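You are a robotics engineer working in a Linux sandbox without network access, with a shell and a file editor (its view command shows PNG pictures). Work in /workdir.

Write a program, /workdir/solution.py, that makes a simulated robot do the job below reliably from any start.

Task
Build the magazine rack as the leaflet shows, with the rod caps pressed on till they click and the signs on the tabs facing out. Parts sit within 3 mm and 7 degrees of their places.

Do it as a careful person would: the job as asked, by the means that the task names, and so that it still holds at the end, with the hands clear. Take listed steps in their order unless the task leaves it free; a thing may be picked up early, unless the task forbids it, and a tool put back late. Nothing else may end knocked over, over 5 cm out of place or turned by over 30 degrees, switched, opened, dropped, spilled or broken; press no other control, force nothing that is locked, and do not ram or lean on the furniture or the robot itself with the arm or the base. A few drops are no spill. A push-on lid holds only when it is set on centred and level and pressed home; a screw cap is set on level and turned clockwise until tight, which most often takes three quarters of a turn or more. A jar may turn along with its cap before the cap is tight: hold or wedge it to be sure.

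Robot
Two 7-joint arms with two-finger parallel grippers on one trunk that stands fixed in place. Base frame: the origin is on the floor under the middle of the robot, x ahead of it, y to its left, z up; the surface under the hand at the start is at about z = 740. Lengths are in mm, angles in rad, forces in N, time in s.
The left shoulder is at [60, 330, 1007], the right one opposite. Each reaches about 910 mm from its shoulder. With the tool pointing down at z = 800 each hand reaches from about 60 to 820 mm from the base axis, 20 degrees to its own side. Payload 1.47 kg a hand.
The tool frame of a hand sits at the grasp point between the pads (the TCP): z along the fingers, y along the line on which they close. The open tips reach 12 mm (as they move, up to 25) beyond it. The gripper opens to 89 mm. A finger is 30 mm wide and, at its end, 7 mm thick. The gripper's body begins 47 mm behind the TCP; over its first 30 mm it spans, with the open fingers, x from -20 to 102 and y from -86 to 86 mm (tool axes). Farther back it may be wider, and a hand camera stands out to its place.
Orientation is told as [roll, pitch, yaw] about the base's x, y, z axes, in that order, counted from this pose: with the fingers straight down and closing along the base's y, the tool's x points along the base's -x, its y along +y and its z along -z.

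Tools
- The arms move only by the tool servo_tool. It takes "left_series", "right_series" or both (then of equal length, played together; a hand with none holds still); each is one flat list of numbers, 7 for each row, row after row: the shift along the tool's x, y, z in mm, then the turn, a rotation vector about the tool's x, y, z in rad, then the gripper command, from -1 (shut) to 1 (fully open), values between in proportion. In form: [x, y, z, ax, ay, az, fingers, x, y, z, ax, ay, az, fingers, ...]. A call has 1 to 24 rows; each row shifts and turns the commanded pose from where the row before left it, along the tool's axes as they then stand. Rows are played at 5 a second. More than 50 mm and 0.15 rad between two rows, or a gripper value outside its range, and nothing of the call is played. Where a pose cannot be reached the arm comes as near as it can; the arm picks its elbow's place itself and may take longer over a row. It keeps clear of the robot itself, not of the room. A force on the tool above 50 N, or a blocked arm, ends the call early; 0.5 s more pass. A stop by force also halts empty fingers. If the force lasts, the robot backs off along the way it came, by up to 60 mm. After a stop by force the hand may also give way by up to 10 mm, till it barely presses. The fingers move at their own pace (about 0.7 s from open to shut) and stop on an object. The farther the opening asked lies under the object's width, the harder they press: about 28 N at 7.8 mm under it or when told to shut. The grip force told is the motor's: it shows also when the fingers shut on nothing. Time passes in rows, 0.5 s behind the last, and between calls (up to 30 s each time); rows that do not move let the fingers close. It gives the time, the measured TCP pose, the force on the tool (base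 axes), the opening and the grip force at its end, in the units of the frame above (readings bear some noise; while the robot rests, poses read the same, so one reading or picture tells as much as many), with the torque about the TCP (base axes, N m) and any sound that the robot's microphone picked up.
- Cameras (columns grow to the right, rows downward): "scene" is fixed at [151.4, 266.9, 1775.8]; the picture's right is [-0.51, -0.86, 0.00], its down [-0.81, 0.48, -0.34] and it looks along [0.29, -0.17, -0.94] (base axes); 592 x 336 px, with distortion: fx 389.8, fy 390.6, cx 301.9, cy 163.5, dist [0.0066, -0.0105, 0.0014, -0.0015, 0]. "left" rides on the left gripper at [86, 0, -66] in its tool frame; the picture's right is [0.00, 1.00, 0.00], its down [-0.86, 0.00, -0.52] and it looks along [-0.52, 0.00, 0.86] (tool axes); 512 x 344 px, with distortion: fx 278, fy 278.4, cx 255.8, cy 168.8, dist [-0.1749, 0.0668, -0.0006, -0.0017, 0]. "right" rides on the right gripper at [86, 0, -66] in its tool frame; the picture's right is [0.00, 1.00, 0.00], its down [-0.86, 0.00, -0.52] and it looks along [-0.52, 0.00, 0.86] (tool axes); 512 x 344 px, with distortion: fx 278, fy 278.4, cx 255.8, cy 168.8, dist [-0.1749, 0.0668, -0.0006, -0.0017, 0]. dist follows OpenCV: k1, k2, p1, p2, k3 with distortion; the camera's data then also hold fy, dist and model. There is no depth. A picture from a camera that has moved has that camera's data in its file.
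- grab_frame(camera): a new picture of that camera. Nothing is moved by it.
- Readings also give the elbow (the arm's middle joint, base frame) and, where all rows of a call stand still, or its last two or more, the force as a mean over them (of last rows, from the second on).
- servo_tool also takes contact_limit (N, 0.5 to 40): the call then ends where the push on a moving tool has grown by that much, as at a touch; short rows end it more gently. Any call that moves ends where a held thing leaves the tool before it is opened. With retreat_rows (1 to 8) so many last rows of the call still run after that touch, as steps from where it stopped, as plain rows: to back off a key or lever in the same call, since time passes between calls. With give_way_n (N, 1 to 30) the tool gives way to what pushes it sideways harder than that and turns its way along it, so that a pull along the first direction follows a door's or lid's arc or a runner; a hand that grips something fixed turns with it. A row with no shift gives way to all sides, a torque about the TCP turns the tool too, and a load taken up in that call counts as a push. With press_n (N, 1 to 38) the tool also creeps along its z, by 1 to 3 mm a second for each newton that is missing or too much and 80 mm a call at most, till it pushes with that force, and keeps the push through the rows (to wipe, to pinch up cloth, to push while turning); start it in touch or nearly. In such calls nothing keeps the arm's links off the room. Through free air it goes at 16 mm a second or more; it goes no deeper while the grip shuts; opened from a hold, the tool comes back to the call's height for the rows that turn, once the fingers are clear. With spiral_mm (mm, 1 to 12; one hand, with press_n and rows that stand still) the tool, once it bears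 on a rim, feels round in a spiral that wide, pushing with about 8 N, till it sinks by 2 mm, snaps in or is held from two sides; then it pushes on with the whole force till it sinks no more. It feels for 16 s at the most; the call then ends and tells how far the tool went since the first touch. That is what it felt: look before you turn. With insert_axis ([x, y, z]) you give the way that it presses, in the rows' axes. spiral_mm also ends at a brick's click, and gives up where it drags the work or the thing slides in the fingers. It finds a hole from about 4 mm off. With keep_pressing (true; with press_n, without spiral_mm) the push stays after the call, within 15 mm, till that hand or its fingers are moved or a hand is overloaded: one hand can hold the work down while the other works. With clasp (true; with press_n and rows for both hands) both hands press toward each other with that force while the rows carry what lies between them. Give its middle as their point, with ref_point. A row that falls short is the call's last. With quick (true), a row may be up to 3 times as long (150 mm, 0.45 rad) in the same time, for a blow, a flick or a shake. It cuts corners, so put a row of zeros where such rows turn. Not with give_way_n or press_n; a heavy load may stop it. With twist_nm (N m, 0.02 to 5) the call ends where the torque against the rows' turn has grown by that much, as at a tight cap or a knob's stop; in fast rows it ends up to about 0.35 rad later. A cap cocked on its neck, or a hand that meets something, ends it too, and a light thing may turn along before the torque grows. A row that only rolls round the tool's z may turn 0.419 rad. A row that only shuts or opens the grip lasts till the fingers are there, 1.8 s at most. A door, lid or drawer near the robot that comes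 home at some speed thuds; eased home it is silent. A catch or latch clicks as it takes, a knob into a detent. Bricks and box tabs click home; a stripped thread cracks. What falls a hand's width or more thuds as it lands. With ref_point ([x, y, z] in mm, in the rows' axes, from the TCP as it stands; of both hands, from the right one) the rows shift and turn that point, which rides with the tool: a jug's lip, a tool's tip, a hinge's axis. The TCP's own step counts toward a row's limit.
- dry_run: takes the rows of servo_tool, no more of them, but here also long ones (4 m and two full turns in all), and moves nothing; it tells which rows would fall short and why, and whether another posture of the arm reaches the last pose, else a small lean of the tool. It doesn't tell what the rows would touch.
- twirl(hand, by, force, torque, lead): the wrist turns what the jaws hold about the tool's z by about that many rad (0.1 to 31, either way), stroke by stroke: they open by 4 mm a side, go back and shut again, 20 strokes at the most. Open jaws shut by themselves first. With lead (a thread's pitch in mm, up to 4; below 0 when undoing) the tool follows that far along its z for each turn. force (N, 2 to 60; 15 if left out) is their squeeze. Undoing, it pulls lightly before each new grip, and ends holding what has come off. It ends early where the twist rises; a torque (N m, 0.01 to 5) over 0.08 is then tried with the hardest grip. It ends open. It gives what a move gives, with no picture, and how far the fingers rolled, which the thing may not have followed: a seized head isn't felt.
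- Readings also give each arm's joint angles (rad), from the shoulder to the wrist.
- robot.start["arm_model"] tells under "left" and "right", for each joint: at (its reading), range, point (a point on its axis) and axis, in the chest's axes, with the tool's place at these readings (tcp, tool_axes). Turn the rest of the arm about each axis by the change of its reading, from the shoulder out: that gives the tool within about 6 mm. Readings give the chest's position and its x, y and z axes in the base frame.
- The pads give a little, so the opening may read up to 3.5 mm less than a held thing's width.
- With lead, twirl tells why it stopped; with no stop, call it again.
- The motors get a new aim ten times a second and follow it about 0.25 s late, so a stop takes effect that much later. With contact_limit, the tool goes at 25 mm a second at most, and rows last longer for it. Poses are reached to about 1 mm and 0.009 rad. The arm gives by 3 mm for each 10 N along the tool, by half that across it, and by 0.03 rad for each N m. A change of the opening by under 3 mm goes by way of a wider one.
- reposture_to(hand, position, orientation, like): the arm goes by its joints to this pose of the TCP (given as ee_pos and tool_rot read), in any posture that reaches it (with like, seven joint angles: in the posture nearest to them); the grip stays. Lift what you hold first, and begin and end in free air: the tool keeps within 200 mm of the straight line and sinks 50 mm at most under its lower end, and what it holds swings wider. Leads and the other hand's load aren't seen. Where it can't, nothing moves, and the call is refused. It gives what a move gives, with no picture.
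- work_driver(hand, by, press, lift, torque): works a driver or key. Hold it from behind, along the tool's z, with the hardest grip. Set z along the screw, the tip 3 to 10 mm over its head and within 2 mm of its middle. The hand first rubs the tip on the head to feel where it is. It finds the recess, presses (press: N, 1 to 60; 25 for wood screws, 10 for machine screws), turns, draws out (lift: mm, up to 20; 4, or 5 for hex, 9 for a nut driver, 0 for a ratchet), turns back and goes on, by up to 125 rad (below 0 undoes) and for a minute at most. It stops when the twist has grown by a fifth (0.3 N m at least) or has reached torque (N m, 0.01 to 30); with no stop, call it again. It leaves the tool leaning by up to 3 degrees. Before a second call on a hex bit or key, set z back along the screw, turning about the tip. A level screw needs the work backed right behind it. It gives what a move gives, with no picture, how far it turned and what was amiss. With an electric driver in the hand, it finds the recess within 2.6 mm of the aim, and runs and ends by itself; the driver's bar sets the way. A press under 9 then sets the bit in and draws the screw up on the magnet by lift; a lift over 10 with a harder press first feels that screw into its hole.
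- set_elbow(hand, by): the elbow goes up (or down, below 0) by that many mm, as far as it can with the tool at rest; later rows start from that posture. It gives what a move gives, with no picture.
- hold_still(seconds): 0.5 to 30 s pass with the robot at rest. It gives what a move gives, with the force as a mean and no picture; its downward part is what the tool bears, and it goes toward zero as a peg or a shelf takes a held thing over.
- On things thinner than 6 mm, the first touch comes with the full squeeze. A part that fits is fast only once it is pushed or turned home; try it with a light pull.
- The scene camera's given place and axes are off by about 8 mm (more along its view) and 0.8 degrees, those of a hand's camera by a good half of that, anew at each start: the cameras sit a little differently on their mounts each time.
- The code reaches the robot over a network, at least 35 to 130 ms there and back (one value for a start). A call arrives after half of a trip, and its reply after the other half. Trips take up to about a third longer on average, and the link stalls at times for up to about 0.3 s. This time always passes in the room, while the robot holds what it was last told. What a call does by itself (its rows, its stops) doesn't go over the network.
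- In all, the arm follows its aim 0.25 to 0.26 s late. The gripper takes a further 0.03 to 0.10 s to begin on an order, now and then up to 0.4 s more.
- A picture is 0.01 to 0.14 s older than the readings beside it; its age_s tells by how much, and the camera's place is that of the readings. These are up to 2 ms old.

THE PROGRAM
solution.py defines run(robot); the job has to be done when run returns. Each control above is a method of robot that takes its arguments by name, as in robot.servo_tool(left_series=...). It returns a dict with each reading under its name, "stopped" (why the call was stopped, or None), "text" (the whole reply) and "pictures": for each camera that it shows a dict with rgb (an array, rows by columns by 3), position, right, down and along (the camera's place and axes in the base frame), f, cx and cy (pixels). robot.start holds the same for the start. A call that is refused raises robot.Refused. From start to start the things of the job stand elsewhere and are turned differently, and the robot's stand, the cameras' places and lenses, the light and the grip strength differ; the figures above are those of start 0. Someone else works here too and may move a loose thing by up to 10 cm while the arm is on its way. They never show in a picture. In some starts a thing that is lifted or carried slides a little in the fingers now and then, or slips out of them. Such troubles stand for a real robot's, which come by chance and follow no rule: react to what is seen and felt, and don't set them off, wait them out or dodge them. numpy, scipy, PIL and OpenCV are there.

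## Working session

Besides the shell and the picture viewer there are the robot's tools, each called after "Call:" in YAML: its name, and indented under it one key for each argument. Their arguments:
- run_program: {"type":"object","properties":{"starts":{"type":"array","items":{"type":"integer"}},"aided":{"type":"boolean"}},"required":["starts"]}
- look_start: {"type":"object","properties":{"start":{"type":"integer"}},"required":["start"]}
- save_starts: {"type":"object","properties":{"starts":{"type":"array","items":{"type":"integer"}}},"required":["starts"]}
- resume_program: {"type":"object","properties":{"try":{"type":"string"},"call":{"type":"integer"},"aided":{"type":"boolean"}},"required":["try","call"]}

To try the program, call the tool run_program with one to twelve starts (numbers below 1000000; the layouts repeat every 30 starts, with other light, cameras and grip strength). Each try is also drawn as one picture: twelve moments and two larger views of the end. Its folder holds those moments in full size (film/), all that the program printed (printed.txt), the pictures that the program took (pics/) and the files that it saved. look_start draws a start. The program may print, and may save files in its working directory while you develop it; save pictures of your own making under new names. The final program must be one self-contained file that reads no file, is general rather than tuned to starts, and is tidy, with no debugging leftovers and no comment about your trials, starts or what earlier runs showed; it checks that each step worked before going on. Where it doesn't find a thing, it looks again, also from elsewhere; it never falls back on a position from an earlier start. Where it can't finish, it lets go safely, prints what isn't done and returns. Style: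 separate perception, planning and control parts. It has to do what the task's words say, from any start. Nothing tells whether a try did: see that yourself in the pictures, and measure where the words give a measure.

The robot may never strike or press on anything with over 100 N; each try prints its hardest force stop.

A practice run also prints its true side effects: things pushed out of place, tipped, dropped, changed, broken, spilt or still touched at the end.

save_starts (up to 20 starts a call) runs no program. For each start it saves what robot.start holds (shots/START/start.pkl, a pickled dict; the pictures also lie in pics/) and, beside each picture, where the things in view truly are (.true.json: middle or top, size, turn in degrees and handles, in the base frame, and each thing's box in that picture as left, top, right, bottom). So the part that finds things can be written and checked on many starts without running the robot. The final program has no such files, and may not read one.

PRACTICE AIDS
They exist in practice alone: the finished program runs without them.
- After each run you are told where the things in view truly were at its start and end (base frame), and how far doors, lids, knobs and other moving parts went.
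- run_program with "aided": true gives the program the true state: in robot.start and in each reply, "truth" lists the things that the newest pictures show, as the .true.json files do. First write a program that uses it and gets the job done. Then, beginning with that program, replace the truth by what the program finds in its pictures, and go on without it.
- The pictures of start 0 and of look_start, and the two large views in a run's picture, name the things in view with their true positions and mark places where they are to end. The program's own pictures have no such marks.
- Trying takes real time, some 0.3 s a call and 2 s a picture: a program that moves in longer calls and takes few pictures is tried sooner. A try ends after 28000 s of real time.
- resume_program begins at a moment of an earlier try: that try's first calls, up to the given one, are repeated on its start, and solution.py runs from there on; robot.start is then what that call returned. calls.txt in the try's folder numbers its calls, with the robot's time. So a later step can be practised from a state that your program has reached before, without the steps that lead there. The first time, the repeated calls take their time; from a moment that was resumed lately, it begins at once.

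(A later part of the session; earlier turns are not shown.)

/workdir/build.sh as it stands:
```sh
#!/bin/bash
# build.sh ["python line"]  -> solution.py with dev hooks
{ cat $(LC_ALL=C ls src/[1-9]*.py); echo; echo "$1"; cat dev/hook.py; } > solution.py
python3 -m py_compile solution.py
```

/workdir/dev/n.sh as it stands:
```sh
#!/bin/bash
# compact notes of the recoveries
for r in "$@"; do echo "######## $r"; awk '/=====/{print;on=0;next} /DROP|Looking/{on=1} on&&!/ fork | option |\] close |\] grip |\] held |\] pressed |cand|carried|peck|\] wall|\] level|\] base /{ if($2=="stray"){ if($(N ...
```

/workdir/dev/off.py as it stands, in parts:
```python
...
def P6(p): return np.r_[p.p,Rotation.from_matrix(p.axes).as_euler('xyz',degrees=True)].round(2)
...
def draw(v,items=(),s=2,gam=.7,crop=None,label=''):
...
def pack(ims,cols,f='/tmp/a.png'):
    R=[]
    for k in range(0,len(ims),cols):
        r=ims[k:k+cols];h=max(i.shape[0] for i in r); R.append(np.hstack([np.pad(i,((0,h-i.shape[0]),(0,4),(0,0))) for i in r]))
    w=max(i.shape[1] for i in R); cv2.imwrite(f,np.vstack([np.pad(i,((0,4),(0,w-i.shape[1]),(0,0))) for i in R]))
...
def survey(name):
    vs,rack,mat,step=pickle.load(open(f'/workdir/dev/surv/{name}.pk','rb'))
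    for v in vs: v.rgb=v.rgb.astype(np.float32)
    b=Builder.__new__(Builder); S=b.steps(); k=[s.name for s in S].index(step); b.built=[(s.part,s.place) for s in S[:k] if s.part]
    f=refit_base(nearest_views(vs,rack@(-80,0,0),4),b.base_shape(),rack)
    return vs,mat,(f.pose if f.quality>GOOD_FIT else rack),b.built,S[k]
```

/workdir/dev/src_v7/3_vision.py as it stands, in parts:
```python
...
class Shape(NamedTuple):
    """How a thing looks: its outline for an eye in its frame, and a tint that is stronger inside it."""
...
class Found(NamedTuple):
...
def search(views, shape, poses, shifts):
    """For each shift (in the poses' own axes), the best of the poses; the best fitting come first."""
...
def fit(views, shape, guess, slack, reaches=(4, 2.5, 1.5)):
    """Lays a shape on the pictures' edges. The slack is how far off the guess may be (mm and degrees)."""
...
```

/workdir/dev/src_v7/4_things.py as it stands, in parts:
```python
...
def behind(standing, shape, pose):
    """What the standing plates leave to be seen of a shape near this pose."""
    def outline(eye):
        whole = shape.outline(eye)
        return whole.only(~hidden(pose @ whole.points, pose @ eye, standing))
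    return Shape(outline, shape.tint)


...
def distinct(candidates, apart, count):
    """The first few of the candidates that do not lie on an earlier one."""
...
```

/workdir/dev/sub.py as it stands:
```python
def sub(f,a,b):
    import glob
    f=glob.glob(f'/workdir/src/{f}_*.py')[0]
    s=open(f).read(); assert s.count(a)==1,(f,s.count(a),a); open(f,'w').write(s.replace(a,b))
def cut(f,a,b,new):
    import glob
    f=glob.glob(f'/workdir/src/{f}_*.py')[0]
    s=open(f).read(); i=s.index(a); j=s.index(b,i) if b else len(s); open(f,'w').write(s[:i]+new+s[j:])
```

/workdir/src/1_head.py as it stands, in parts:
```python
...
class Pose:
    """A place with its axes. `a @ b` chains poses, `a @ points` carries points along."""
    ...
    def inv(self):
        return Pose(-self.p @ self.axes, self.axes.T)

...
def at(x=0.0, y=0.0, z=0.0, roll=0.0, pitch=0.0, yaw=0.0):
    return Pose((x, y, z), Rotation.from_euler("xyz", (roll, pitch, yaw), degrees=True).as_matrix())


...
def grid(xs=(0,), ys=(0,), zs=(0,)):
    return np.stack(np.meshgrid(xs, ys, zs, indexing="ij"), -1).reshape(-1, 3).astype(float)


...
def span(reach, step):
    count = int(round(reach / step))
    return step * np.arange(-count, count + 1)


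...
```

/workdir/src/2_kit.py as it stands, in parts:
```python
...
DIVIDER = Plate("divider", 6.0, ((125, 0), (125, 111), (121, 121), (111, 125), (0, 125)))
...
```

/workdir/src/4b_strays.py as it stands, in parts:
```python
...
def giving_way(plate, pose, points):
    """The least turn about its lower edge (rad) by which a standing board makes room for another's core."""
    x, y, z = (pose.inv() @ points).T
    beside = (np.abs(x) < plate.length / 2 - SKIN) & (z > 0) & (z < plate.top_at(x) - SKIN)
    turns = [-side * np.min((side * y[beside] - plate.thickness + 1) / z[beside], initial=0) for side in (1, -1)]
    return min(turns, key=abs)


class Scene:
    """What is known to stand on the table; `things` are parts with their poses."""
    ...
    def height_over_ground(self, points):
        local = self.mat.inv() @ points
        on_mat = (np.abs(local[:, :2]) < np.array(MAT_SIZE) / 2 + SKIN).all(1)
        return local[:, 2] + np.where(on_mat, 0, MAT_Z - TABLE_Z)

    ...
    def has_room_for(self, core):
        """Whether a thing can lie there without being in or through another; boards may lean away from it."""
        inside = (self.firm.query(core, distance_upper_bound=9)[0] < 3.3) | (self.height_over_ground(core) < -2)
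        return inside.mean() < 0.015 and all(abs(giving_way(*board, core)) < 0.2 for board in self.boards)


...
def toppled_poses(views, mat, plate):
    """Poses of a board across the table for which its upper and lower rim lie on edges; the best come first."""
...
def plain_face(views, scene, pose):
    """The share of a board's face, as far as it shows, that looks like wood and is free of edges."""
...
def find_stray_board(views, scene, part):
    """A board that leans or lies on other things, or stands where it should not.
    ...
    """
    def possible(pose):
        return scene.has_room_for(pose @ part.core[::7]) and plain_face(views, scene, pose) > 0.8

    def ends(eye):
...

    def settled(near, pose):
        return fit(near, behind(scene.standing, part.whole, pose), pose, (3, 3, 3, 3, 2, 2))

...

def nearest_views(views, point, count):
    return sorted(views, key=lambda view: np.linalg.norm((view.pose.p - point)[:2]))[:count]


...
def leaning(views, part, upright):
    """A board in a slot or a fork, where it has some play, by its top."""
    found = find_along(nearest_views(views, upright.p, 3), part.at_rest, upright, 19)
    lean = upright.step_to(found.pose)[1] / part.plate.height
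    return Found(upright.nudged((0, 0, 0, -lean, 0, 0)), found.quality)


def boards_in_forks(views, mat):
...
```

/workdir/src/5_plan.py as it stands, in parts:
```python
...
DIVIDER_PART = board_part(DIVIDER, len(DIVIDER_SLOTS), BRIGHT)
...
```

View /tmp/b.png

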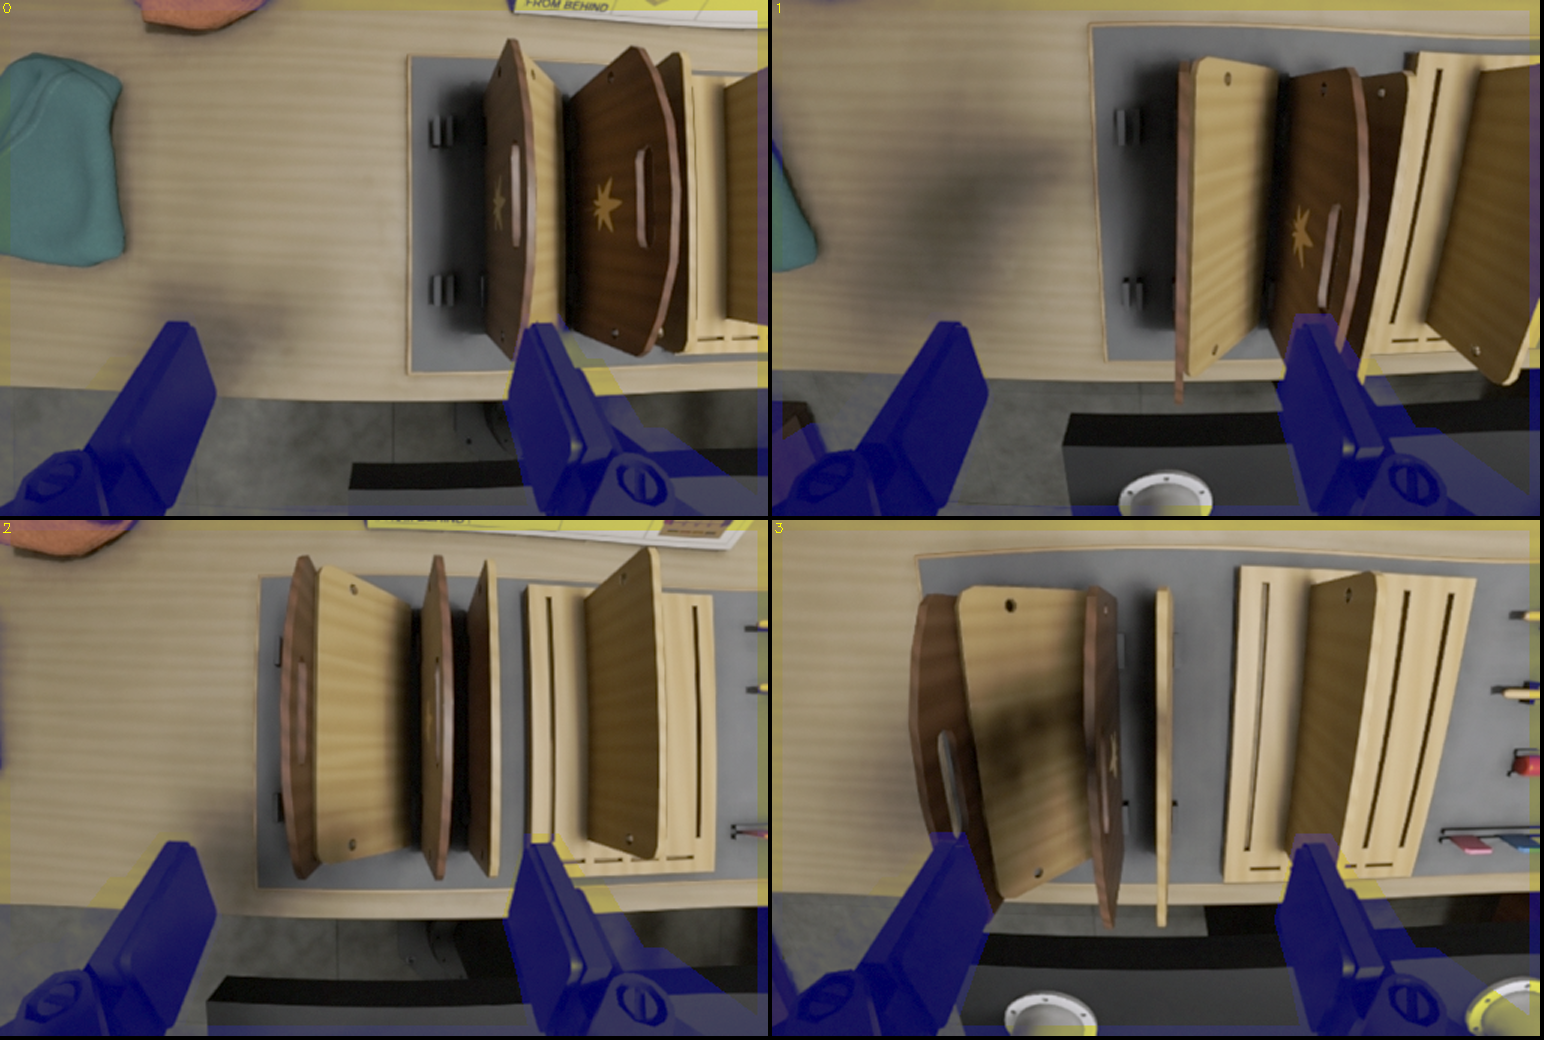

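View /tmp/a.png

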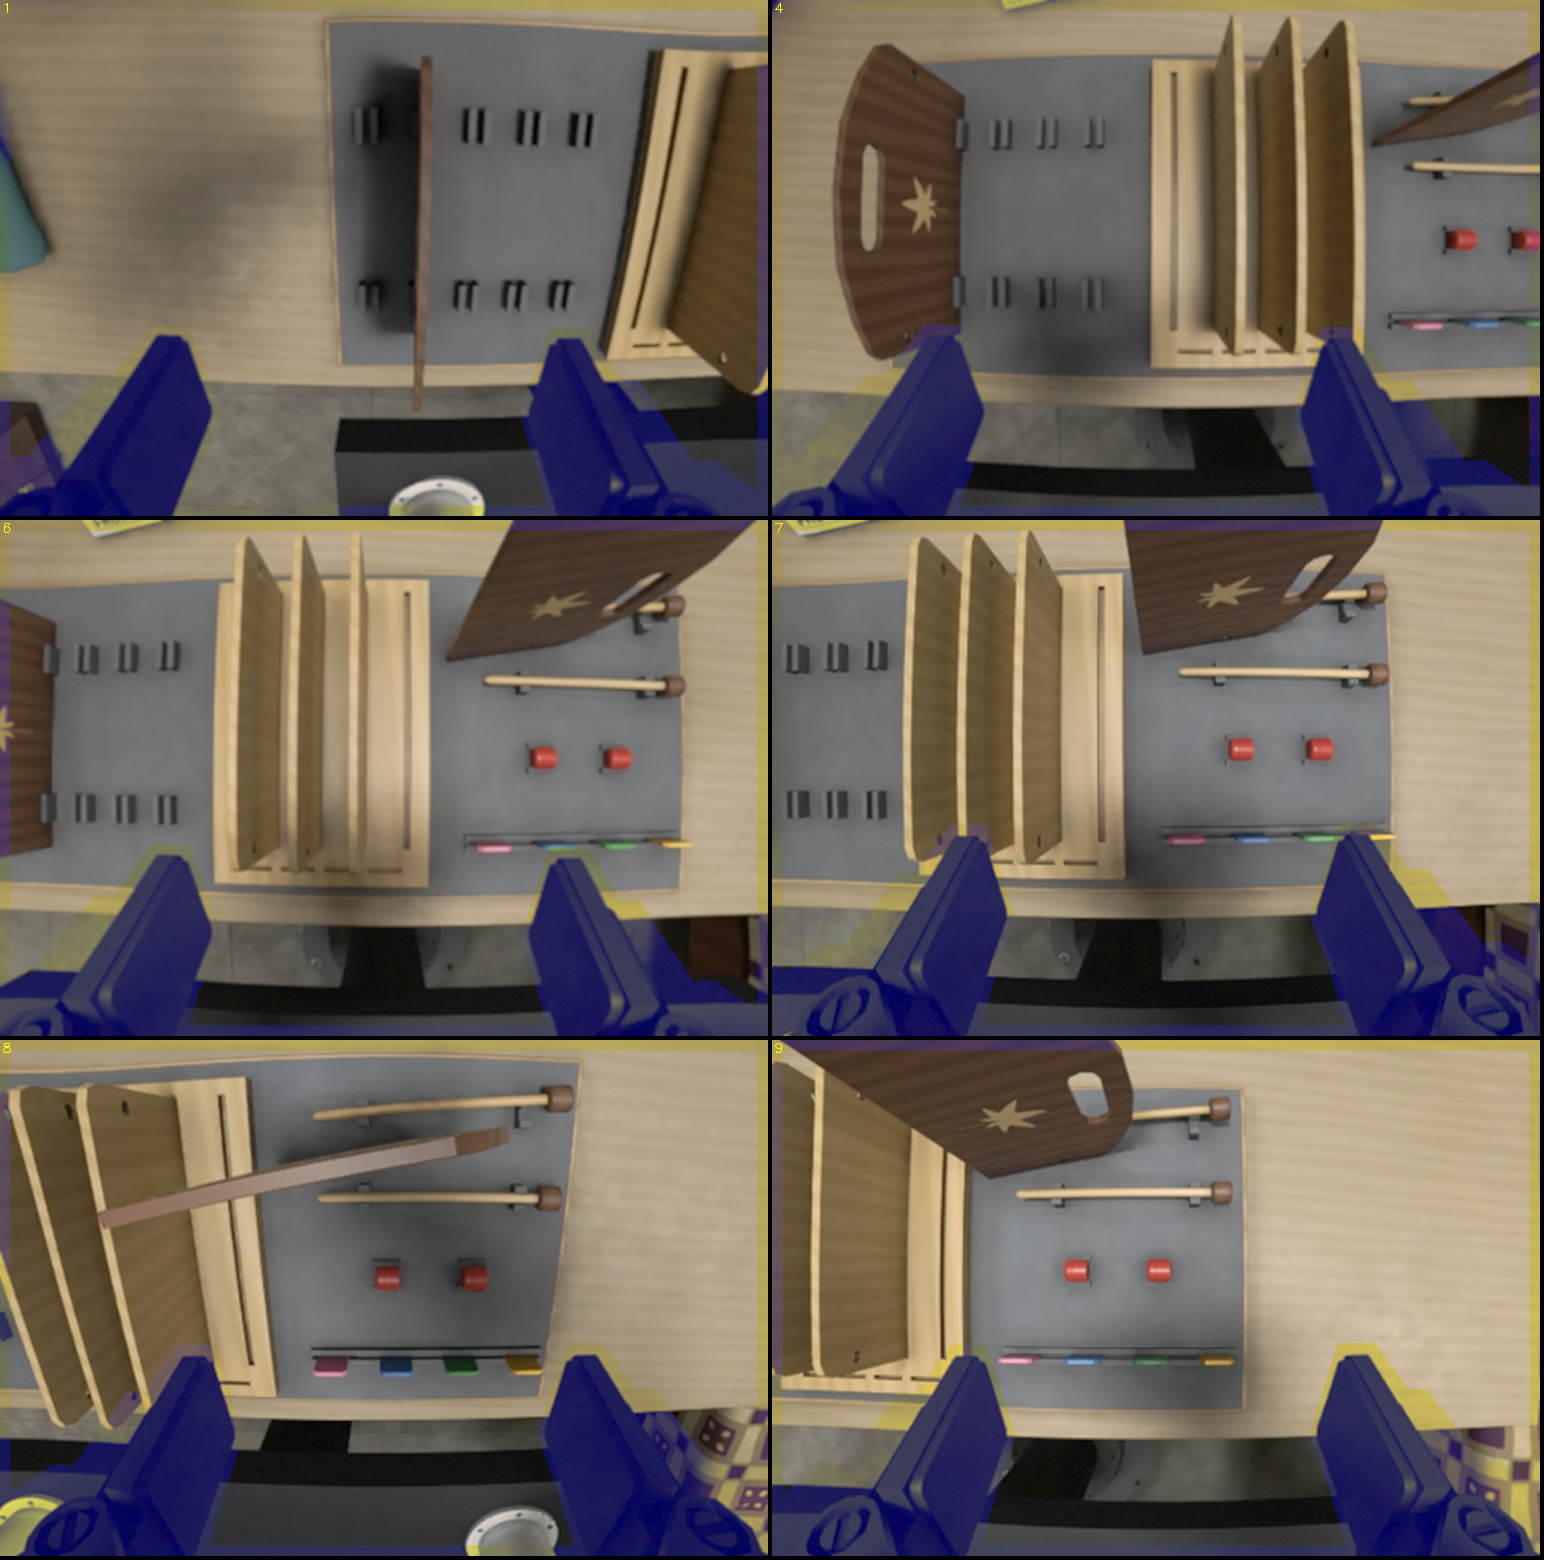

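```bash
cd /workdir; cat > /tmp/d.py <<'E'
exec(open('dev/off.py').read())
vs,mat,rack,built,step=survey('035_start4_192')
seen=[(p,leaning(vs,p,rack@pl).pose) for p,pl in built]+list(boards_in_forks(vs,mat))
scene=Scene(mat,rack,seen); part=DIVIDER_PART
for k,pose in enumerate(islice(toppled_poses(vs,mat,DIVIDER),400)):
    m=mat.inv()@pose@part.middle
    if abs(m[1]-267)<14 and abs(m[2]-55)<20:
        core=pose@part.core[::7]
        inside = (scene.firm.query(core, distance_upper_bound=9)[0] < 3.3) | (scene.height_over_ground(core) < -2)
        print(k,P6(mat.inv()@pose),m,inside.mean().round(3),[round(giving_way(*b,core),2) for b in scene.boards],plain_face(vs,scene,pose))
E
python3 /tmp/d.py
```

```text
   fork 163 end board -2.74 0.38
   fork 163 divider -3.36 0.98
   fork 211 end board -0.01 0.96
   fork 259 end board 3.48 0.25
   fork 259 divider 8.16 0.05
   fork 307 end board -3.28 0.74
   fork 355 end board 5.42 0.18
   fork 355 divider 2.18 0.2
27 [  6. 232.   0. -36.   0.   0.] [  6.   268.74  50.56] 0.0 [np.float64(-0.0), np.float64(-0.0), np.float64(-0.0), np.float64(0.0)] 0.8713886300093197
36 [  6. 208.  20. -50.   0.   0.] [  6.   255.88  60.17] 0.0 [np.float64(-0.0), np.float64(-0.0), np.float64(0.26), np.float64(0.0)] 0.74
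118 [  6. 314.  46.  68.   0.   0.] [  6.   256.05  69.41] 0.0 [np.float64(-0.0), np.float64(-0.0), np.float64(0.16), np.float64(-0.14)] 0.7830540037243948
198 [  6. 220.  44. -70.   5.  18.] [-10.38 276.43  65.29] 0.0 [np.float64(-0.0), np.float64(-0.0), np.float64(0.55), np.float64(-0.73)] 0.7844739530132788
222 [  6. 324.  -0.  44.   0.   0.] [  6.   280.58  44.96] 0.021 [np.float64(-0.0), np.float64(-0.0), np.float64(-0.0), np.float64(0.93)] 0.876278118609407
272 [  6.  330.   46.   78.   -5.  -10.5] [ -6.25 270.1   58.95] 0.0 [np.float64(-0.0), np.float64(-0.0), np.float64(0.27), np.float64(-1.18)] 0.772633744855967
294 [  6. 316.  46.  84.   0.   0.] [  6.   253.84  52.53] 0.0 [np.float64(-0.0), np.float64(-0.0), np.float64(0.36), np.float64(-0.18)] 0.7510822510822511
```

```bash
cd /workdir; cat > /tmp/d.py <<'E'
exec(open('dev/off.py').read())
vs,mat,rack,built,step=survey('035_start4_192')
seen=[(p,leaning(vs,p,rack@pl).pose) for p,pl in built]+list(boards_in_forks(vs,mat))
scene=Scene(mat,rack,seen); part=DIVIDER_PART
pose=mat@at(6,232,0,-36)
near=nearest_views(vs,pose@part.middle,7)
for _ in range(2):
    pose,q=fit(near, behind(scene.standing, part.whole, pose), pose, (3, 3, 3, 3, 2, 2))
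    core=pose@part.core[::7]
    inside = (scene.firm.query(core, distance_upper_bound=9)[0] < 3.3) | (scene.height_over_ground(core) < -2)
    print(P6(mat.inv()@pose),q,inside.mean().round(3),[round(giving_way(*b,core),2) for b in scene.boards],plain_face(vs,scene,pose))
print(find_stray_board(vs,scene,part))
pack([draw(v,[(behind(scene.standing,part.whole,pose),pose)],s=2,crop=20) for v in vs[:5]],3)
E
python3 /tmp/d.py
```

```text
   fork 163 end board -2.74 0.38
   fork 163 divider -3.36 0.98
   fork 211 end board -0.01 0.96
   fork 259 end board 3.48 0.25
   fork 259 divider 8.16 0.05
   fork 307 end board -3.28 0.74
   fork 355 end board 5.42 0.18
   fork 355 divider 2.18 0.2
[  5.43 235.39  -4.33 -35.04  -0.11  -0.  ] 0.5129348795718109 0.008 [np.float64(-0.0), np.float64(-0.0), np.float64(-0.0), np.float64(0.0)] 0.9124767225325885
[  5.27 237.47  -5.89 -33.83   0.01   0.04] 0.5582175371346431 0.033 [np.float64(-0.0), np.float64(-0.0), np.float64(-0.0), np.float64(0.0)] 0.9320477502295684
   stray [ 12.  -2.  19. -23.   0.  -0.] 0.52 0.2 0.89 0.29
   stray [ 11.  -2.  18. -21.   0.  -0.] 0.54 0.16 0.89 0.27
   stray [  3. 246.  44. -34.   0.  -0.] 0.29 0.14 0.92 0.18
   stray [ 17. -41.  37. -41.  -0.  -0.] 0.27 0.09 0.82 0.12
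   stray [ -6. 200.  35.  -5.   4.   1.] 0.32 0.23 0.96 0.26
   stray [  7. 274.  30. -20.  -1.  -0.] 0.23 0.19 0.89 0.17
   stray [  1. -26.  48. -28.   0.   0.] 0.26 0.14 0.84 0.14
   stray [  9. -13.  40. -22.  -0.  -0.] 0.31 0.14 0.84 0.16
   stray [64. 40. 23. 17. -0. -0.] 0.36 0.18 0.77 0.16
   stray [ -0. 309.  42.  50.   1.   0.] 0.14 0.16 0.81 0.1
   stray [  7. 312.  45.  47.  -2.  -0.] 0.25 0.15 0.82 0.14
   stray [-4. -0. 17. -2. -1. -0.] 0.3 0.21 0.79 0.16
   stray [-2.  2. 24. -0. -1. -0.] 0.29 0.19 0.8 0.15
   stray [-24.   2.  24.  -0.  -1.  -0.] 0.25 0.09 0.82 0.11
Found(pose=<__main__.Pose object at 0x7f88770cde50>, quality=np.float64(0.28863199849889104))
```

View /tmp/a.png

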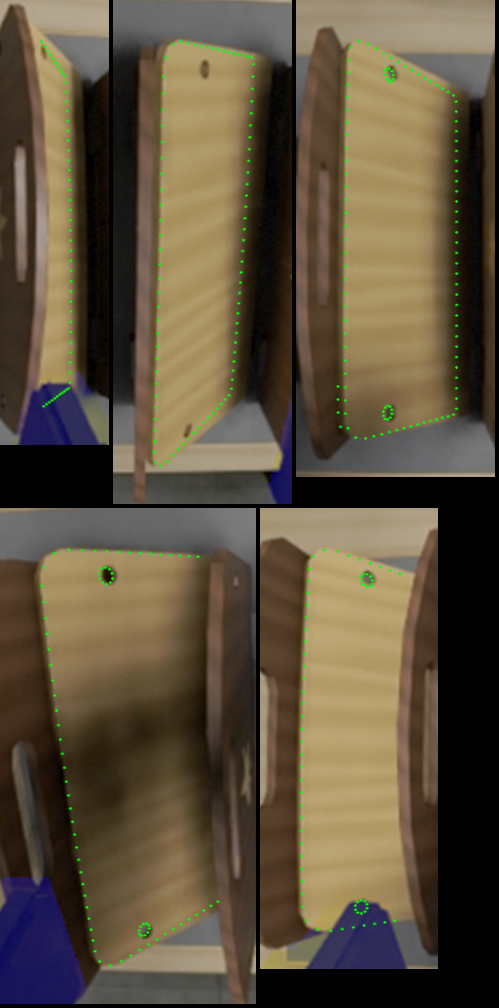

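```bash
cd /workdir; cat > /tmp/d.py <<'E'
exec(open('dev/off.py').read())
vs,mat,rack,built,step=survey('035_start4_192')
note=lambda *a:0
seen=[(p,leaning(vs,p,rack@pl).pose) for p,pl in built]+list(boards_in_forks(vs,mat))
scene=Scene(mat,rack,seen); part=DIVIDER_PART
pose=mat@at(6,230.5,1.7,-36)
near=nearest_views(vs,pose@part.middle,7)
for dy in (-2,0,2,4,6):
    p=pose@at(y=dy)
    for r in ((2.5,1.5),(1.5,)):
        p2,q=fit(near, behind(scene.standing, part.whole, p), p, (2,2,2,2,1,1),reaches=r)
        print(dy,r,P6(mat.inv()@p2),round(q,2))
pack([draw(v,[(behind(scene.standing,part.whole,pose),pose)],s=4,crop=10)[:500] for v in vs[1:5]],4)
E
python3 /tmp/d.py
```

```text
-2 (2.5, 1.5) [  5.61 228.45   4.03 -36.85  -0.46   0.15] 0.44
-2 (1.5,) [  5.42 228.21   3.03 -36.86  -0.25   0.04] 0.4
0 (2.5, 1.5) [  5.42 227.66   1.96 -39.73   0.02   0.01] 0.79
0 (1.5,) [  5.46 228.67   4.66 -36.94  -0.24   0.02] 0.41
2 (2.5, 1.5) [  5.42 227.67   1.94 -39.72   0.02   0.01] 0.79
2 (1.5,) [  5.41 227.55   1.76 -39.65   0.05   0.03] 0.6
4 (2.5, 1.5) [  5.42 227.7    1.85 -39.74   0.02   0.02] 0.83
4 (1.5,) [  5.44 228.13   1.19 -39.38  -0.01   0.02] 0.65
6 (2.5, 1.5) [  5.38 235.72  -4.58 -34.86  -0.05   0.02] 0.54
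6 (1.5,) [  5.45 235.15  -4.07 -35.19  -0.12  -0.  ] 0.47
```

View /tmp/a.png

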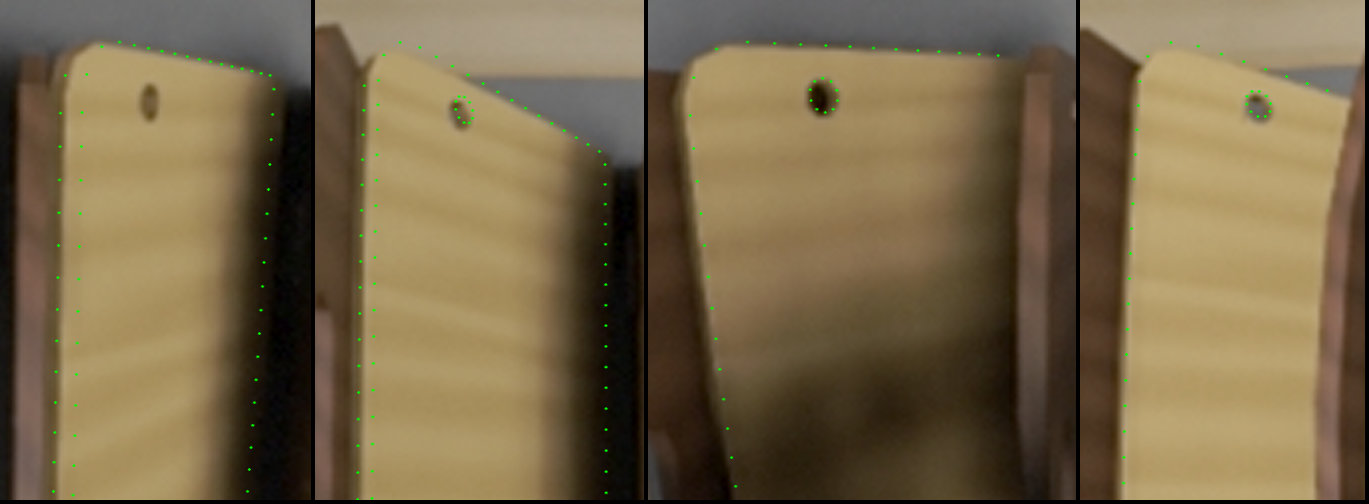

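```bash
cd /workdir; cat dev/sub.py; cat > /tmp/e.py <<'E'
exec(open('dev/sub.py').read())
cut('4b','    def settled(near, pose):\n','def nearest_views','''    def settled(pose):
        near = nearest_views(views, pose @ part.middle, 7)
        return fit(near, behind(scene.standing, part.whole, pose), pose, (3, 3, 3, 3, 2, 2))

    def best_of(poses):
        pose, quality = settled(max(map(settled, poses), key=lambda found: found.quality).pose)
        near = nearest_views(views, pose @ part.middle, 7)
        at_ends = fit(near, behind(scene.standing, Shape(ends), pose), pose, np.zeros(6), reaches=(1.5,)).quality
        note('   stray', P6(scene.mat.inv() @ pose).round(), round(quality, 2), round(at_ends, 2), round(plain_face(near, scene, pose), 2), possible(pose))
        return Found(pose, (quality + at_ends) / 2 * plain_face(near, scene, pose) ** 2)

    fits = []
    for pose in islice(filter(possible, islice(toppled_poses(views, scene.mat, part.plate), 400)), 16):
        near, shape = nearest_views(views, pose @ part.middle, 7), behind(scene.standing, Shape(ends), pose)
        shifted = distinct(search(near, shape, [pose], grid(span(60, 1.5), (-2, 0, 2))), (5, 9, 9), 3)
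        fits.append(best_of(rough.pose for rough in shifted))
    for pose, _ in sorted(fits, key=lambda found: -found.quality)[:2]:
        fits.append(best_of(pose @ at(0, across, part.middle[2], roll=roll) @ Pose(-part.middle)
                            for across, roll in product(span(4, 4), span(4, 4))))
    return max((found for found in fits if possible(found.pose)), key=lambda found: found.quality,
               default=Found(None, 0))


''')
E
python3 /tmp/e.py; sed -n '/^def find_stray_board/,/^def colour_cross/p' src/4b_strays.py | tail -22; time python3 dev/ts.py -p 035_start4_192 035_start4_229 036_start43_368 035_start29_374
```

```text
def sub(f,a,b):
    import glob
    f=glob.glob(f'/workdir/src/{f}_*.py')[0]
    s=open(f).read(); assert s.count(a)==1,(f,s.count(a),a); open(f,'w').write(s.replace(a,b))
def cut(f,a,b,new):
    import glob
    f=glob.glob(f'/workdir/src/{f}_*.py')[0]
    s=open(f).read(); i=s.index(a); j=s.index(b,i) if b else len(s); open(f,'w').write(s[:i]+new+s[j:])
        near = nearest_views(views, pose @ part.middle, 7)
        at_ends = fit(near, behind(scene.standing, Shape(ends), pose), pose, np.zeros(6), reaches=(1.5,)).quality
        note('   stray', P6(scene.mat.inv() @ pose).round(), round(quality, 2), round(at_ends, 2), round(plain_face(near, scene, pose), 2), possible(pose))
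        return Found(pose, (quality + at_ends) / 2 * plain_face(near, scene, pose) ** 2)

    fits = []
    for pose in islice(filter(possible, islice(toppled_poses(views, scene.mat, part.plate), 400)), 16):
        near, shape = nearest_views(views, pose @ part.middle, 7), behind(scene.standing, Shape(ends), pose)
        shifted = distinct(search(near, shape, [pose], grid(span(60, 1.5), (-2, 0, 2))), (5, 9, 9), 3)
        fits.append(best_of(rough.pose for rough in shifted))
    for pose, _ in sorted(fits, key=lambda found: -found.quality)[:2]:
        fits.append(best_of(pose @ at(0, across, part.middle[2], roll=roll) @ Pose(-part.middle)
                            for across, roll in product(span(4, 4), span(4, 4))))
    return max((found for found in fits if possible(found.pose)), key=lambda found: found.quality,
               default=Found(None, 0))


def nearest_views(views, point, count):
    return sorted(views, key=lambda view: np.linalg.norm((view.pose.p - point)[:2]))[:count]


def colour_crossings(views, scene, colour):
035_start4_192 divider 2 34s lack 1 
035_start4_229 divider 2 32s lack 1 
036_start43_368 divider 1 34s lack 0 div[-2, 272, 11, 23, -4, -9]
     1.6 left grasp [-112.    0.  130.    0.    0.  180.] open 22 axis [ 0.12  0.38 -0.92] at [-129.  240.  122.] 5.3s
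     2.2 left grasp [-112.    0.  130.    0.    0.  180.] open 26 axis [ 0.1   0.18 -0.98] at [-128.  243.  123.] 5.9s
     2.6 left grasp [-80.   0. 130.   0.   0. 180.] open 32 axis [ 0.07 -0.05 -1.  ] at [-96. 243. 125.] 7.0s
     2.8 right grasp [-131.    0.   72.    0.  -40.    0.] open 22 axis [ 0.73  0.19 -0.66] at [-140.  265.   67.] 11.7s
035_start29_374 end board 2 32s lack 0 end[5, 305, 19, 90, 0, 0]
     6.7 right grasp [ -7.   0. -14. 180. -25. 180.] open 39 axis [ 0.27 -0.58 -0.77] at [  4. 307.  37.] 22.6s
     6.7 right grasp [  7.   0. -14. 180.  25. 180.] open 39 axis [-0.28 -0.58 -0.77] at [  6. 307.  37.] 22.9s
     6.7 right grasp [  7.   0. -14. 180. -25.   0.] open 39 axis [-0.28 -0.58 -0.77] at [  6. 307.  37.] 23.1s
     6.8 right grasp [ 38.   0. -14. 180. -25. 180.] open 39 axis [ 0.27 -0.58 -0.77] at [ 49. 307.  37.] 23.1s
real	1m32.335s
user	2m50.587s
sys	0m2.540s
```

```bash
cd /workdir; python3 dev/ts.py -v 035_start4_192 | grep -v fork
```

```text
035_start4_192 divider 2 28s lack 1 
   stray [  5. 237.  -6. -34.   0.   0.] 0.56 0.42 0.93 False
   stray [ 12.  -2.  19. -23.   0.  -0.] 0.52 0.2 0.89 True
   stray [ 11.  -2.  18. -21.   0.  -0.] 0.54 0.16 0.89 True
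   stray [  3. 246.  44. -34.   0.  -0.] 0.29 0.14 0.92 True
   stray [ 17. -41.  37. -41.  -0.  -0.] 0.27 0.09 0.82 True
   stray [ -6. 200.  35.  -5.   4.   1.] 0.32 0.23 0.96 True
   stray [  7. 274.  30. -20.  -1.  -0.] 0.23 0.19 0.89 True
   stray [  1. -26.  48. -28.   0.   0.] 0.26 0.14 0.84 True
   stray [  9. -13.  40. -22.  -0.  -0.] 0.31 0.14 0.84 True
   stray [64. 40. 23. 17. -0. -0.] 0.36 0.18 0.77 True
   stray [ -0. 309.  42.  50.   1.   0.] 0.14 0.16 0.81 True
   stray [  7. 312.  45.  47.  -2.  -0.] 0.25 0.15 0.82 True
   stray [ 63. 310.  39.   6.  -1.  -0.] 0.2 0.06 0.58 False
   stray [-4. -0. 17. -2. -1. -0.] 0.3 0.21 0.79 True
   stray [-2.  2. 24. -0. -1. -0.] 0.29 0.19 0.8 True
   stray [-24.   2.  24.  -0.  -1.  -0.] 0.25 0.09 0.82 True
   stray [  5. 228.   2. -40.   0.   0.] 0.83 0.94 0.8 False
   stray [ 11.  -2.  18. -20.   0.  -0.] 0.56 0.12 0.89 True
   lacking divider 1
```

```bash
cd /workdir; cat > /tmp/e.py <<'E'
exec(open('dev/sub.py').read())
sub('4b','''    def possible(pose):
        return scene.has_room_for(pose @ part.core[::7]) and plain_face(views, scene, pose) > 0.8
''','''    def has_room(pose):
        return scene.has_room_for(pose @ part.core[::7])
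''')
sub('4b',', possible(pose))',', has_room(pose))')
sub('4b','''    fits = []
    for pose in islice(filter(possible, islice(toppled_poses(views, scene.mat, part.plate), 400)), 16):
''','''    fits, guesses = [], islice(toppled_poses(views, scene.mat, part.plate), 400)
    for pose in islice((pose for pose in guesses if has_room(pose) and plain_face(views, scene, pose) > 0.77), 20):
''')
sub('4b','if possible(found.pose))','if has_room(found.pose))')
E
python3 /tmp/e.py; (time python3 dev/ts.py '031*' '032*' '033*' '035_start29*' '035_start4*' '035_start5_80' 035_start5_165 035_start5_261 035_start5_320 035_start5_434 '036*') > /tmp/ts_all.txt 2>&1 &
./build.sh "import warnings; warnings.filterwarnings('ignore','Gimbal'); FROM=('035_start29',374,'end board 2',1); ONLY=('base','divider','end board')"; echo ok
```

```text
ok
```

Call:
resume_program:
  try: "035_start29"
  call: 374

```text
start 29: the program ran to its end; ended at 809 s after 144 calls; force stops 0; side effects: none; picture: runs/041_start29/film.png
truly, at the start (base frame, mm): end board middle [465.0, 517.0, 829.0], turned -90.0 degrees; divider middle [465.0, 565.0, 811.0], turned -90.0 degrees; divider middle [465.0, 469.0, 811.0], turned -90.0 degrees; divider middle [465.0, 373.0, 811.0], turned -90.0 degrees; end board middle [465.0, 421.0, 829.0], turned -90.0 degrees; tie rod middle [515.0, -55.0, 767.0], turned 0.0 degrees; tie rod middle [585.0, -55.0, 767.0], turned 0.0 degrees; season tab middle [355.0, -81.0, 769.0], turned -90.0 degrees; season tab middle [355.0, 45.0, 769.0], turned -90.0 degrees; season tab middle [355.0, -144.0, 769.0], turned -90.0 degrees; season tab middle [355.0, -18.0, 769.0], turned -90.0 degrees; rod cap middle [440.0, -9.0, 760.0], turned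 -90.0 degrees; rod cap middle [440.0, -89.0, 760.0], turned -90.0 degrees; rack base middle [465.0, 210.0, 759.0], turned -90.0 degrees; rack project board middle [465.0, 210.0, 754.0], turned -90.0 degrees
truly, at the end (base frame, mm): end board middle [476.0, 294.0, 839.0], turned -90.0 degrees; divider middle [476.0, 168.0, 821.0], turned -90.0 degrees; divider middle [477.0, 210.0, 821.0], turned -90.0 degrees; divider middle [477.0, 252.0, 821.0], turned -90.0 degrees; end board middle [476.0, 126.0, 839.0], turned -90.0 degrees; tie rod middle [515.0, -55.0, 767.0], turned 0.0 degrees; tie rod middle [585.0, -55.0, 767.0], turned 0.0 degrees; season tab middle [355.0, -81.0, 769.0], turned -90.0 degrees; season tab middle [355.0, 45.0, 769.0], turned -90.0 degrees; season tab middle [355.0, -144.0, 769.0], turned -90.0 degrees; season tab middle [355.0, -18.0, 769.0], turned -90.0 degrees; rod cap middle [440.0, -9.0, 760.0], turned -90.0 degrees; rod cap middle [440.0, -89.0, 760.0], turned -90.0 degrees; rack base middle [465.0, 210.0, 759.0], turned -90.0 degrees; rack project board middle [465.0, 210.0, 754.0], turned -90.0 degrees; rack leaflet middle [817.0, 266.0, 873.0], turned -78.0 degrees
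Looking again, since resumed.
The rack is built.
```

```bash
cd /workdir; cat dev/m.sh; grep -v -e fork -e cand -e 'stray ' -e option runs/041_start29/notes.txt | cut -c1-200; grep -n 'Looking\|pick\|strays\|Stopped' runs/036_start41/notes.txt runs/036_start43/notes.txt | cut -c1-220
```

```text
W=${W:-170} dev/n.sh "$@" | grep -v "=====\|reversal\|survey base\| stray \|sign\|lifted 20\|Looking\|\] seated\|pick in False"
[374] ===== end board 2
[374] Looking again, since resumed
[413] survey base [-0.26 -0.08 -0.01] 1.0
[413] strays [('end board', [4.76, 304.92, 19.65, 90.35, 0.08, -0.42])]
[433] pick left after 18 grasp [  0.   0. -12. 180.   0. 180.] open 43 axis [-0.   -0.64 -0.77] at [  5. 302.  35.]
[438] pick in False [-0.46 -0.67 -2.18 -0.04 -0.04 -0.05] [-0.4, 1.9, 2.5]
[441] pick shut 10.5 [0.1, 1.4, 4.6]
[446] hoisted 3.9 6.0 [0.0, 0.1, -1.4] [0.04, -0.03, 0.06]
[450] pick lifted 30 False 6.5 [-0.8, -0.7, -1.5] [0.03, 0.0, 0.01]
[452] handover left 0 [128.5   0.   85.  180.  -90.    0. ] [ 400.     87.57 1115.62   -0.     45.     90.  ] [ 400.    -67.29 1142.49    0.     45.    -90.  ]
[456]    carried [-1.33  2.33 -5.05  1.39 -0.18  0.63] 0.39 [ 2.1  -0.21 13.82  1.13 -0.56 -0.02] 0.79
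[456] held [ 2.1  -0.21 13.82  1.13 -0.56 -0.02] 0.79
[462] taken False [-0.5  -1.39  0.27 -0.06 -0.15  0.27] 5.9 [0.7, 0.7, 0.1] [-0.01, 0.1, -0.1]
[467] handover right 0 [  0.    0.  167.5   0.    0.  180. ] [ 400.63  -64.16 1179.22    0.27  -45.07   89.62] [ 399.37   84.45 1146.34   -0.06   45.07   89.92]
[472]    carried [-1.19  0.73  0.06 -0.01 -0.14  0.64] 0.82 [-1.22  0.57 -0.16 -0.01 -0.13  0.63] 0.82
[472] held [-1.19  0.73  0.06 -0.01 -0.14  0.64] 0.82
[478] taken False [-0.16  0.46  0.38  0.1   0.24 -0.19] 6.1 [0.6, 1.0, -0.2] [-0.01, -0.02, -0.07]
[486] base [ 0.31 -0.25  0.01] 1.0
[486]    carried [ 0.51 -0.11 -0.39  0.29  0.28 -0.01] 0.83 [ 0.51 -0.11 -0.39  0.29  0.28 -0.  ] 0.82
[486] held [ 0.51 -0.11 -0.39  0.29  0.28 -0.01] 0.83
[491] peck 0.0 False [-120.98   -1.77   -1.  ] [1.4, 0.5, 1.4]
[492] wall False -2.0 [2.1, 0.5, 2.9]
[493] level [-2.35 -0.83 -0.83  0.01 -1.06  0.24] [0.7, 0.2, 3.7] [0.0, 0.04, 0.03]
[496] base [ 0.27 -0.39  0.02] 1.0
[496]    carried [-2.24 -0.05  0.67  0.06  1.05  0.01] 0.86 [-2.25 -0.06  0.68  0.06  1.06  0.01] 0.86
[496] held [-2.24 -0.05  0.67  0.06  1.05  0.01] 0.86
[501] peck 0.0 True [-121.22    0.33   -1.14] [-0.2, -0.6, 0.1]
[503] peck -0.4 True [-122.53   -0.57   -0.14] [-1.3, 0.2, -0.9]
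[505] peck 0.3 True [-122.43   -0.53   -0.54] [0.1, -0.6, 0.3]
[507] peck 0.9 False [-121.32   -0.72   -4.9 ] [-0.7, 0.7, 0.7]
[508] wall False -2.0 [3.2, 0.1, 0.2]
[509] level [-0.69  0.98 -5.63  0.13 -0.52 -0.06] [1.4, -0.3, 1.2] [-0.06, -0.26, 0.07]
[510] level [-0.85  0.78 -6.05  0.13 -0.3  -0.06] [1.2, 0.5, 0.6] [-0.09, -0.15, 0.07]
[511] seated [ 0.15  0.94 -9.66  0.01 -0.12 -0.12] [2.1, -1.2, 1.2] [-0.14, -0.02, 0.09]
runs/036_start41/notes.txt:57:[136] Looking again, since the end board has left the fingers
runs/036_start41/notes.txt:89:[175] strays [('end board', [9.15, 100.7, 21.17, 30.3, 0.17, 0.04])]
runs/036_start41/notes.txt:91:[177] pick left after 0 grasp [  0.   0. 166.   0.   0. 180.] open 22 axis [-0.    0.5  -0.86] at [ 10.  17. 164.]
runs/036_start41/notes.txt:92:[182] pick in False [-0.64 -0.65 -0.51  0.14  0.24  0.29] [0.5, 0.5, 0.2]
runs/036_start41/notes.txt:93:[185] pick shut 6.0 [0.2, 4.1, 2.2]
runs/036_start41/notes.txt:94:[186] pick lifted 20 False 6.0 [-0.2, 0.5, -1.6] [-0.05, 0.01, -0.01]
runs/036_start41/notes.txt:95:[187] pick lifted 10 False 6.0 [-0.1, -0.5, -1.8] [-0.03, 0.0, 0.02]
runs/036_start41/notes.txt:111:[222] Looking again, since the end board has left the fingers
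runs/036_start41/notes.txt:146:[261] strays [('end board', [7.22, 201.43, 15.53, 81.18, 0.08, 0.02])]
runs/036_start41/notes.txt:157:[266] pick right after 3 grasp [-133.    0.   69.    0.  -65.    0.] open 48 axis [ 0.58  0.15 -0.8 ] at [-113.  142.   39.]
runs/036_start41/notes.txt:158:[272] pick in False [ 0.45 -1.36 -0.16  0.18 -0.04 -0.04] [0.7, -0.6, -0.6]
runs/036_start41/notes.txt:159:[275] pick shut 11.2 [-5.2, -2.2, 5.6]
runs/036_start41/notes.txt:160:[276] pick lifted 20 False 9.7 [0.2, -0.3, 0.8] [0.08, -0.18, 0.06]
runs/036_start41/notes.txt:161:[277] pick lifted 188 True 0.1 [-0.2, -0.2, -0.2] [0.01, -0.02, 0.01]
runs/036_start41/notes.txt:198:[317] strays [('end board', [28.19, 201.37, 15.05, 81.09, 0.1, 0.01])]
runs/036_start41/notes.txt:201:[320] pick right after 1 grasp [-130.    0.   65.    0.  -90.    0.] open 39 axis [ 0.64 -0.12 -0.76] at [-89. 139.  38.]
runs/036_start41/notes.txt:202:[325] pick in False [ 1.09  0.15 -0.06  0.43  0.06  0.19] [0.2, 0.1, -0.3]
runs/036_start41/notes.txt:203:[328] pick shut 25.7 [-2.8, -2.8, 3.4]
runs/036_start41/notes.txt:204:[329] pick lifted 20 False 21.6 [-0.6, 1.6, 2.0] [-0.09, -0.62, 0.29]
runs/036_start41/notes.txt:205:[330] pick lifted 184 False 6.0 [0.0, -0.2, -1.4] [0.01, 0.14, 0.02]
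runs/036_start41/notes.txt:206:[338] Stopped at: end board 2, since the right hand did not get through: out of reach.
runs/036_start43/notes.txt:11:[42] Looking again, since the divider has left the fingers
runs/036_start43/notes.txt:36:[83] strays [('divider', [1.68, 260.01, 14.95, 24.06, -0.03, 0.06])]
runs/036_start43/notes.txt:369:[137] pick left after 52 grasp [-146.    0.   55.    0.  -65.    0.] open 36 axis [ 0.71 -0.43 -0.55] at [-137.  254.   69.]
runs/036_start43/notes.txt:370:[142] pick in True [ -0.35   0.24 -16.84  -0.07   0.06  -0.03] [-0.9, -0.1, 0.5]
runs/036_start43/notes.txt:371:[144] pick shut 0.0 [-0.1, -0.1, -0.8]
runs/036_start43/notes.txt:398:[185] strays [('divider', [1.63, 260.2, 14.2, 23.96, 0.05, 0.03])]
runs/036_start43/notes.txt:535:[216] pick left after 29 grasp [-130.    0.   45. -180.   90.    0.] open 32 axis [ 0.91 -0.39 -0.17] at [-126.  248.   58.]
runs/036_start43/notes.txt:536:[221] pick in False [-1.39 -0.4  -0.1  -0.09  0.06  0.06] [0.2, 0.9, 0.0]
runs/036_start43/notes.txt:537:[224] pick shut 14.1 [-2.9, -3.9, -0.1]
runs/036_start43/notes.txt:538:[225] pick lifted 20 False 12.8 [-0.1, 2.8, 0.0] [-0.11, 0.13, 0.59]
runs/036_start43/notes.txt:539:[226] pick lifted 50 False 10.8 [-0.6, 1.9, -0.3] [0.02, -0.03, 0.55]
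runs/036_start43/notes.txt:565:[267] strays [('divider', [3.13, 261.61, 15.43, 23.88, 0.42, -0.76])]
runs/036_start43/notes.txt:885:[317] pick left after 48 grasp [-130.    0.   65. -180.   90.    0.] open 32 axis [ 0.9  -0.4  -0.18] at [-124.  243.   79.]
runs/036_start43/notes.txt:886:[322] pick in False [-1.8  -0.09 -0.26  0.   -0.05 -0.1 ] [0.0, 0.5, 0.2]
runs/036_start43/notes.txt:887:[325] pick shut 13.9 [0.2, 1.2, 1.3]
runs/036_start43/notes.txt:888:[326] pick lifted 20 False 12.8 [-0.7, 3.3, -1.6] [-0.08, 0.05, 0.54]
runs/036_start43/notes.txt:889:[327] pick lifted 50 False 10.9 [0.6, 2.3, -0.1] [0.03, -0.06, 0.51]
runs/036_start43/notes.txt:919:[368] strays []
runs/036_start43/notes.txt:954:[405] strays [('divider', [-1.91, 272.48, 11.0, 22.91, -4.18, -8.56])]
runs/036_start43/notes.txt:956:[407] pick left after 0 grasp [-112.    0.  130.    0.    0.  180.] open 22 axis [ 0.12  0.37 -0.92] at [-129.  240.  122.]
runs/036_start43/notes.txt:957:[412] pick in False [ 0.58 -0.21 -0.09 -0.1  -0.1   0.01] [0.2, 0.1, 1.1]
runs/036_start43/notes.txt:958:[415] pick shut 6.0 [-0.1, -0.8, -0.1]
runs/036_start43/notes.txt:959:[416] pick lifted 20 False 6.0 [-0.7, 0.5, -1.5] [0.0, 0.16, -0.01]
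runs/036_start43/notes.txt:960:[417] pick lifted 10 False 6.0 [0.9, -0.1, -1.5] [-0.03, 0.16, 0.01]
runs/036_start43/notes.txt:969:[455] Looking again, since the divider has left the fingers
runs/036_start43/notes.txt:1001:[497] strays [('divider', [13.86, 32.82, 19.88, -0.06, 0.05, 0.11])]
runs/036_start43/notes.txt:1003:[499] pick left after 0 grasp [  0.   0. 130.   0.   0. 180.] open 22 axis [-0. -0. -1.] at [ 14.  33. 150.]
runs/036_start43/notes.txt:1004:[504] pick in False [ 0.8  -0.79 -0.13  0.06  0.07 -0.08] [-0.4, 0.4, 0.1]
runs/036_start43/notes.txt:1005:[507] pick shut 6.2 [-0.3, -0.7, -0.5]
runs/036_start43/notes.txt:1006:[508] pick lifted 20 False 6.2 [-0.1, -0.7, -1.2] [-0.04, -0.03, -0.01]
runs/036_start43/notes.txt:1007:[509] pick lifted 10 False 6.2 [0.1, -0.3, -1.1] [0.03, 0.01, 0.04]
runs/036_start43/notes.txt:1036:[574] Looking again, since the divider has left the fingers
runs/036_start43/notes.txt:1057:[615] strays []
runs/036_start43/notes.txt:1162:[940] Looking again, since the green tab has left the fingers
runs/036_start43/notes.txt:1178:[1004] strays []
```

```bash
cd /workdir; grep -n '=====' runs/036_start41/notes.txt | tail -3; sed -n '220,224p' runs/036_start41/trace.txt | cut -c1-200;  ./build.sh "import warnings; warnings.filterwarnings('ignore','Gimbal'); FROM=('036_start41',222,'end board 2',1); ONLY=('base','divider','end board')"; echo ok
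```

```text
37:[91] ===== divider 3
50:[118] ===== end board 1
104:[204] ===== end board 2
220 servo  t344.2 l n16 [477.4, 243.2, 1090.7] [  -0.1    0.2 -179.8] F[1.1, 0.3, 0.1] T[0.02, -0.01, -0.01] g0.0 e1304 heard: thud stopped in row 16 (left hand): the held thing left the tool; the com
221 servo  t345.5 l n2 [477.4, 243.3, 1090.7] [  -0.1    0.2 -179.8] F[0.9, -0.5, -0.2] T[-0.03, -0.03, 0.02] g21.8 e1304
222 servo  t346.5 l n2 [477.4, 243.3, 1090.7] [  -0.1    0.2 -179.8] F[0.6, 0.2, 0.6] T[-0.01, 0.01, 0.01] g21.8 e1304
223 servo  t347.2 l n1 [477.4, 243.3, 1090.7] [  -0.1    0.2 -179.8] F[0.1, -0.5, -0.5] T[-0.02, 0.01, -0.05] g21.8 e1304
224 servo  t348.0 r n1 [476.9, -28.3, 1124.5] [  0.  -18.9  90. ] F[-0.2, -0.5, -0.2] T[0.03, -0.03, 0.0] g88.7 e1299
ok
```

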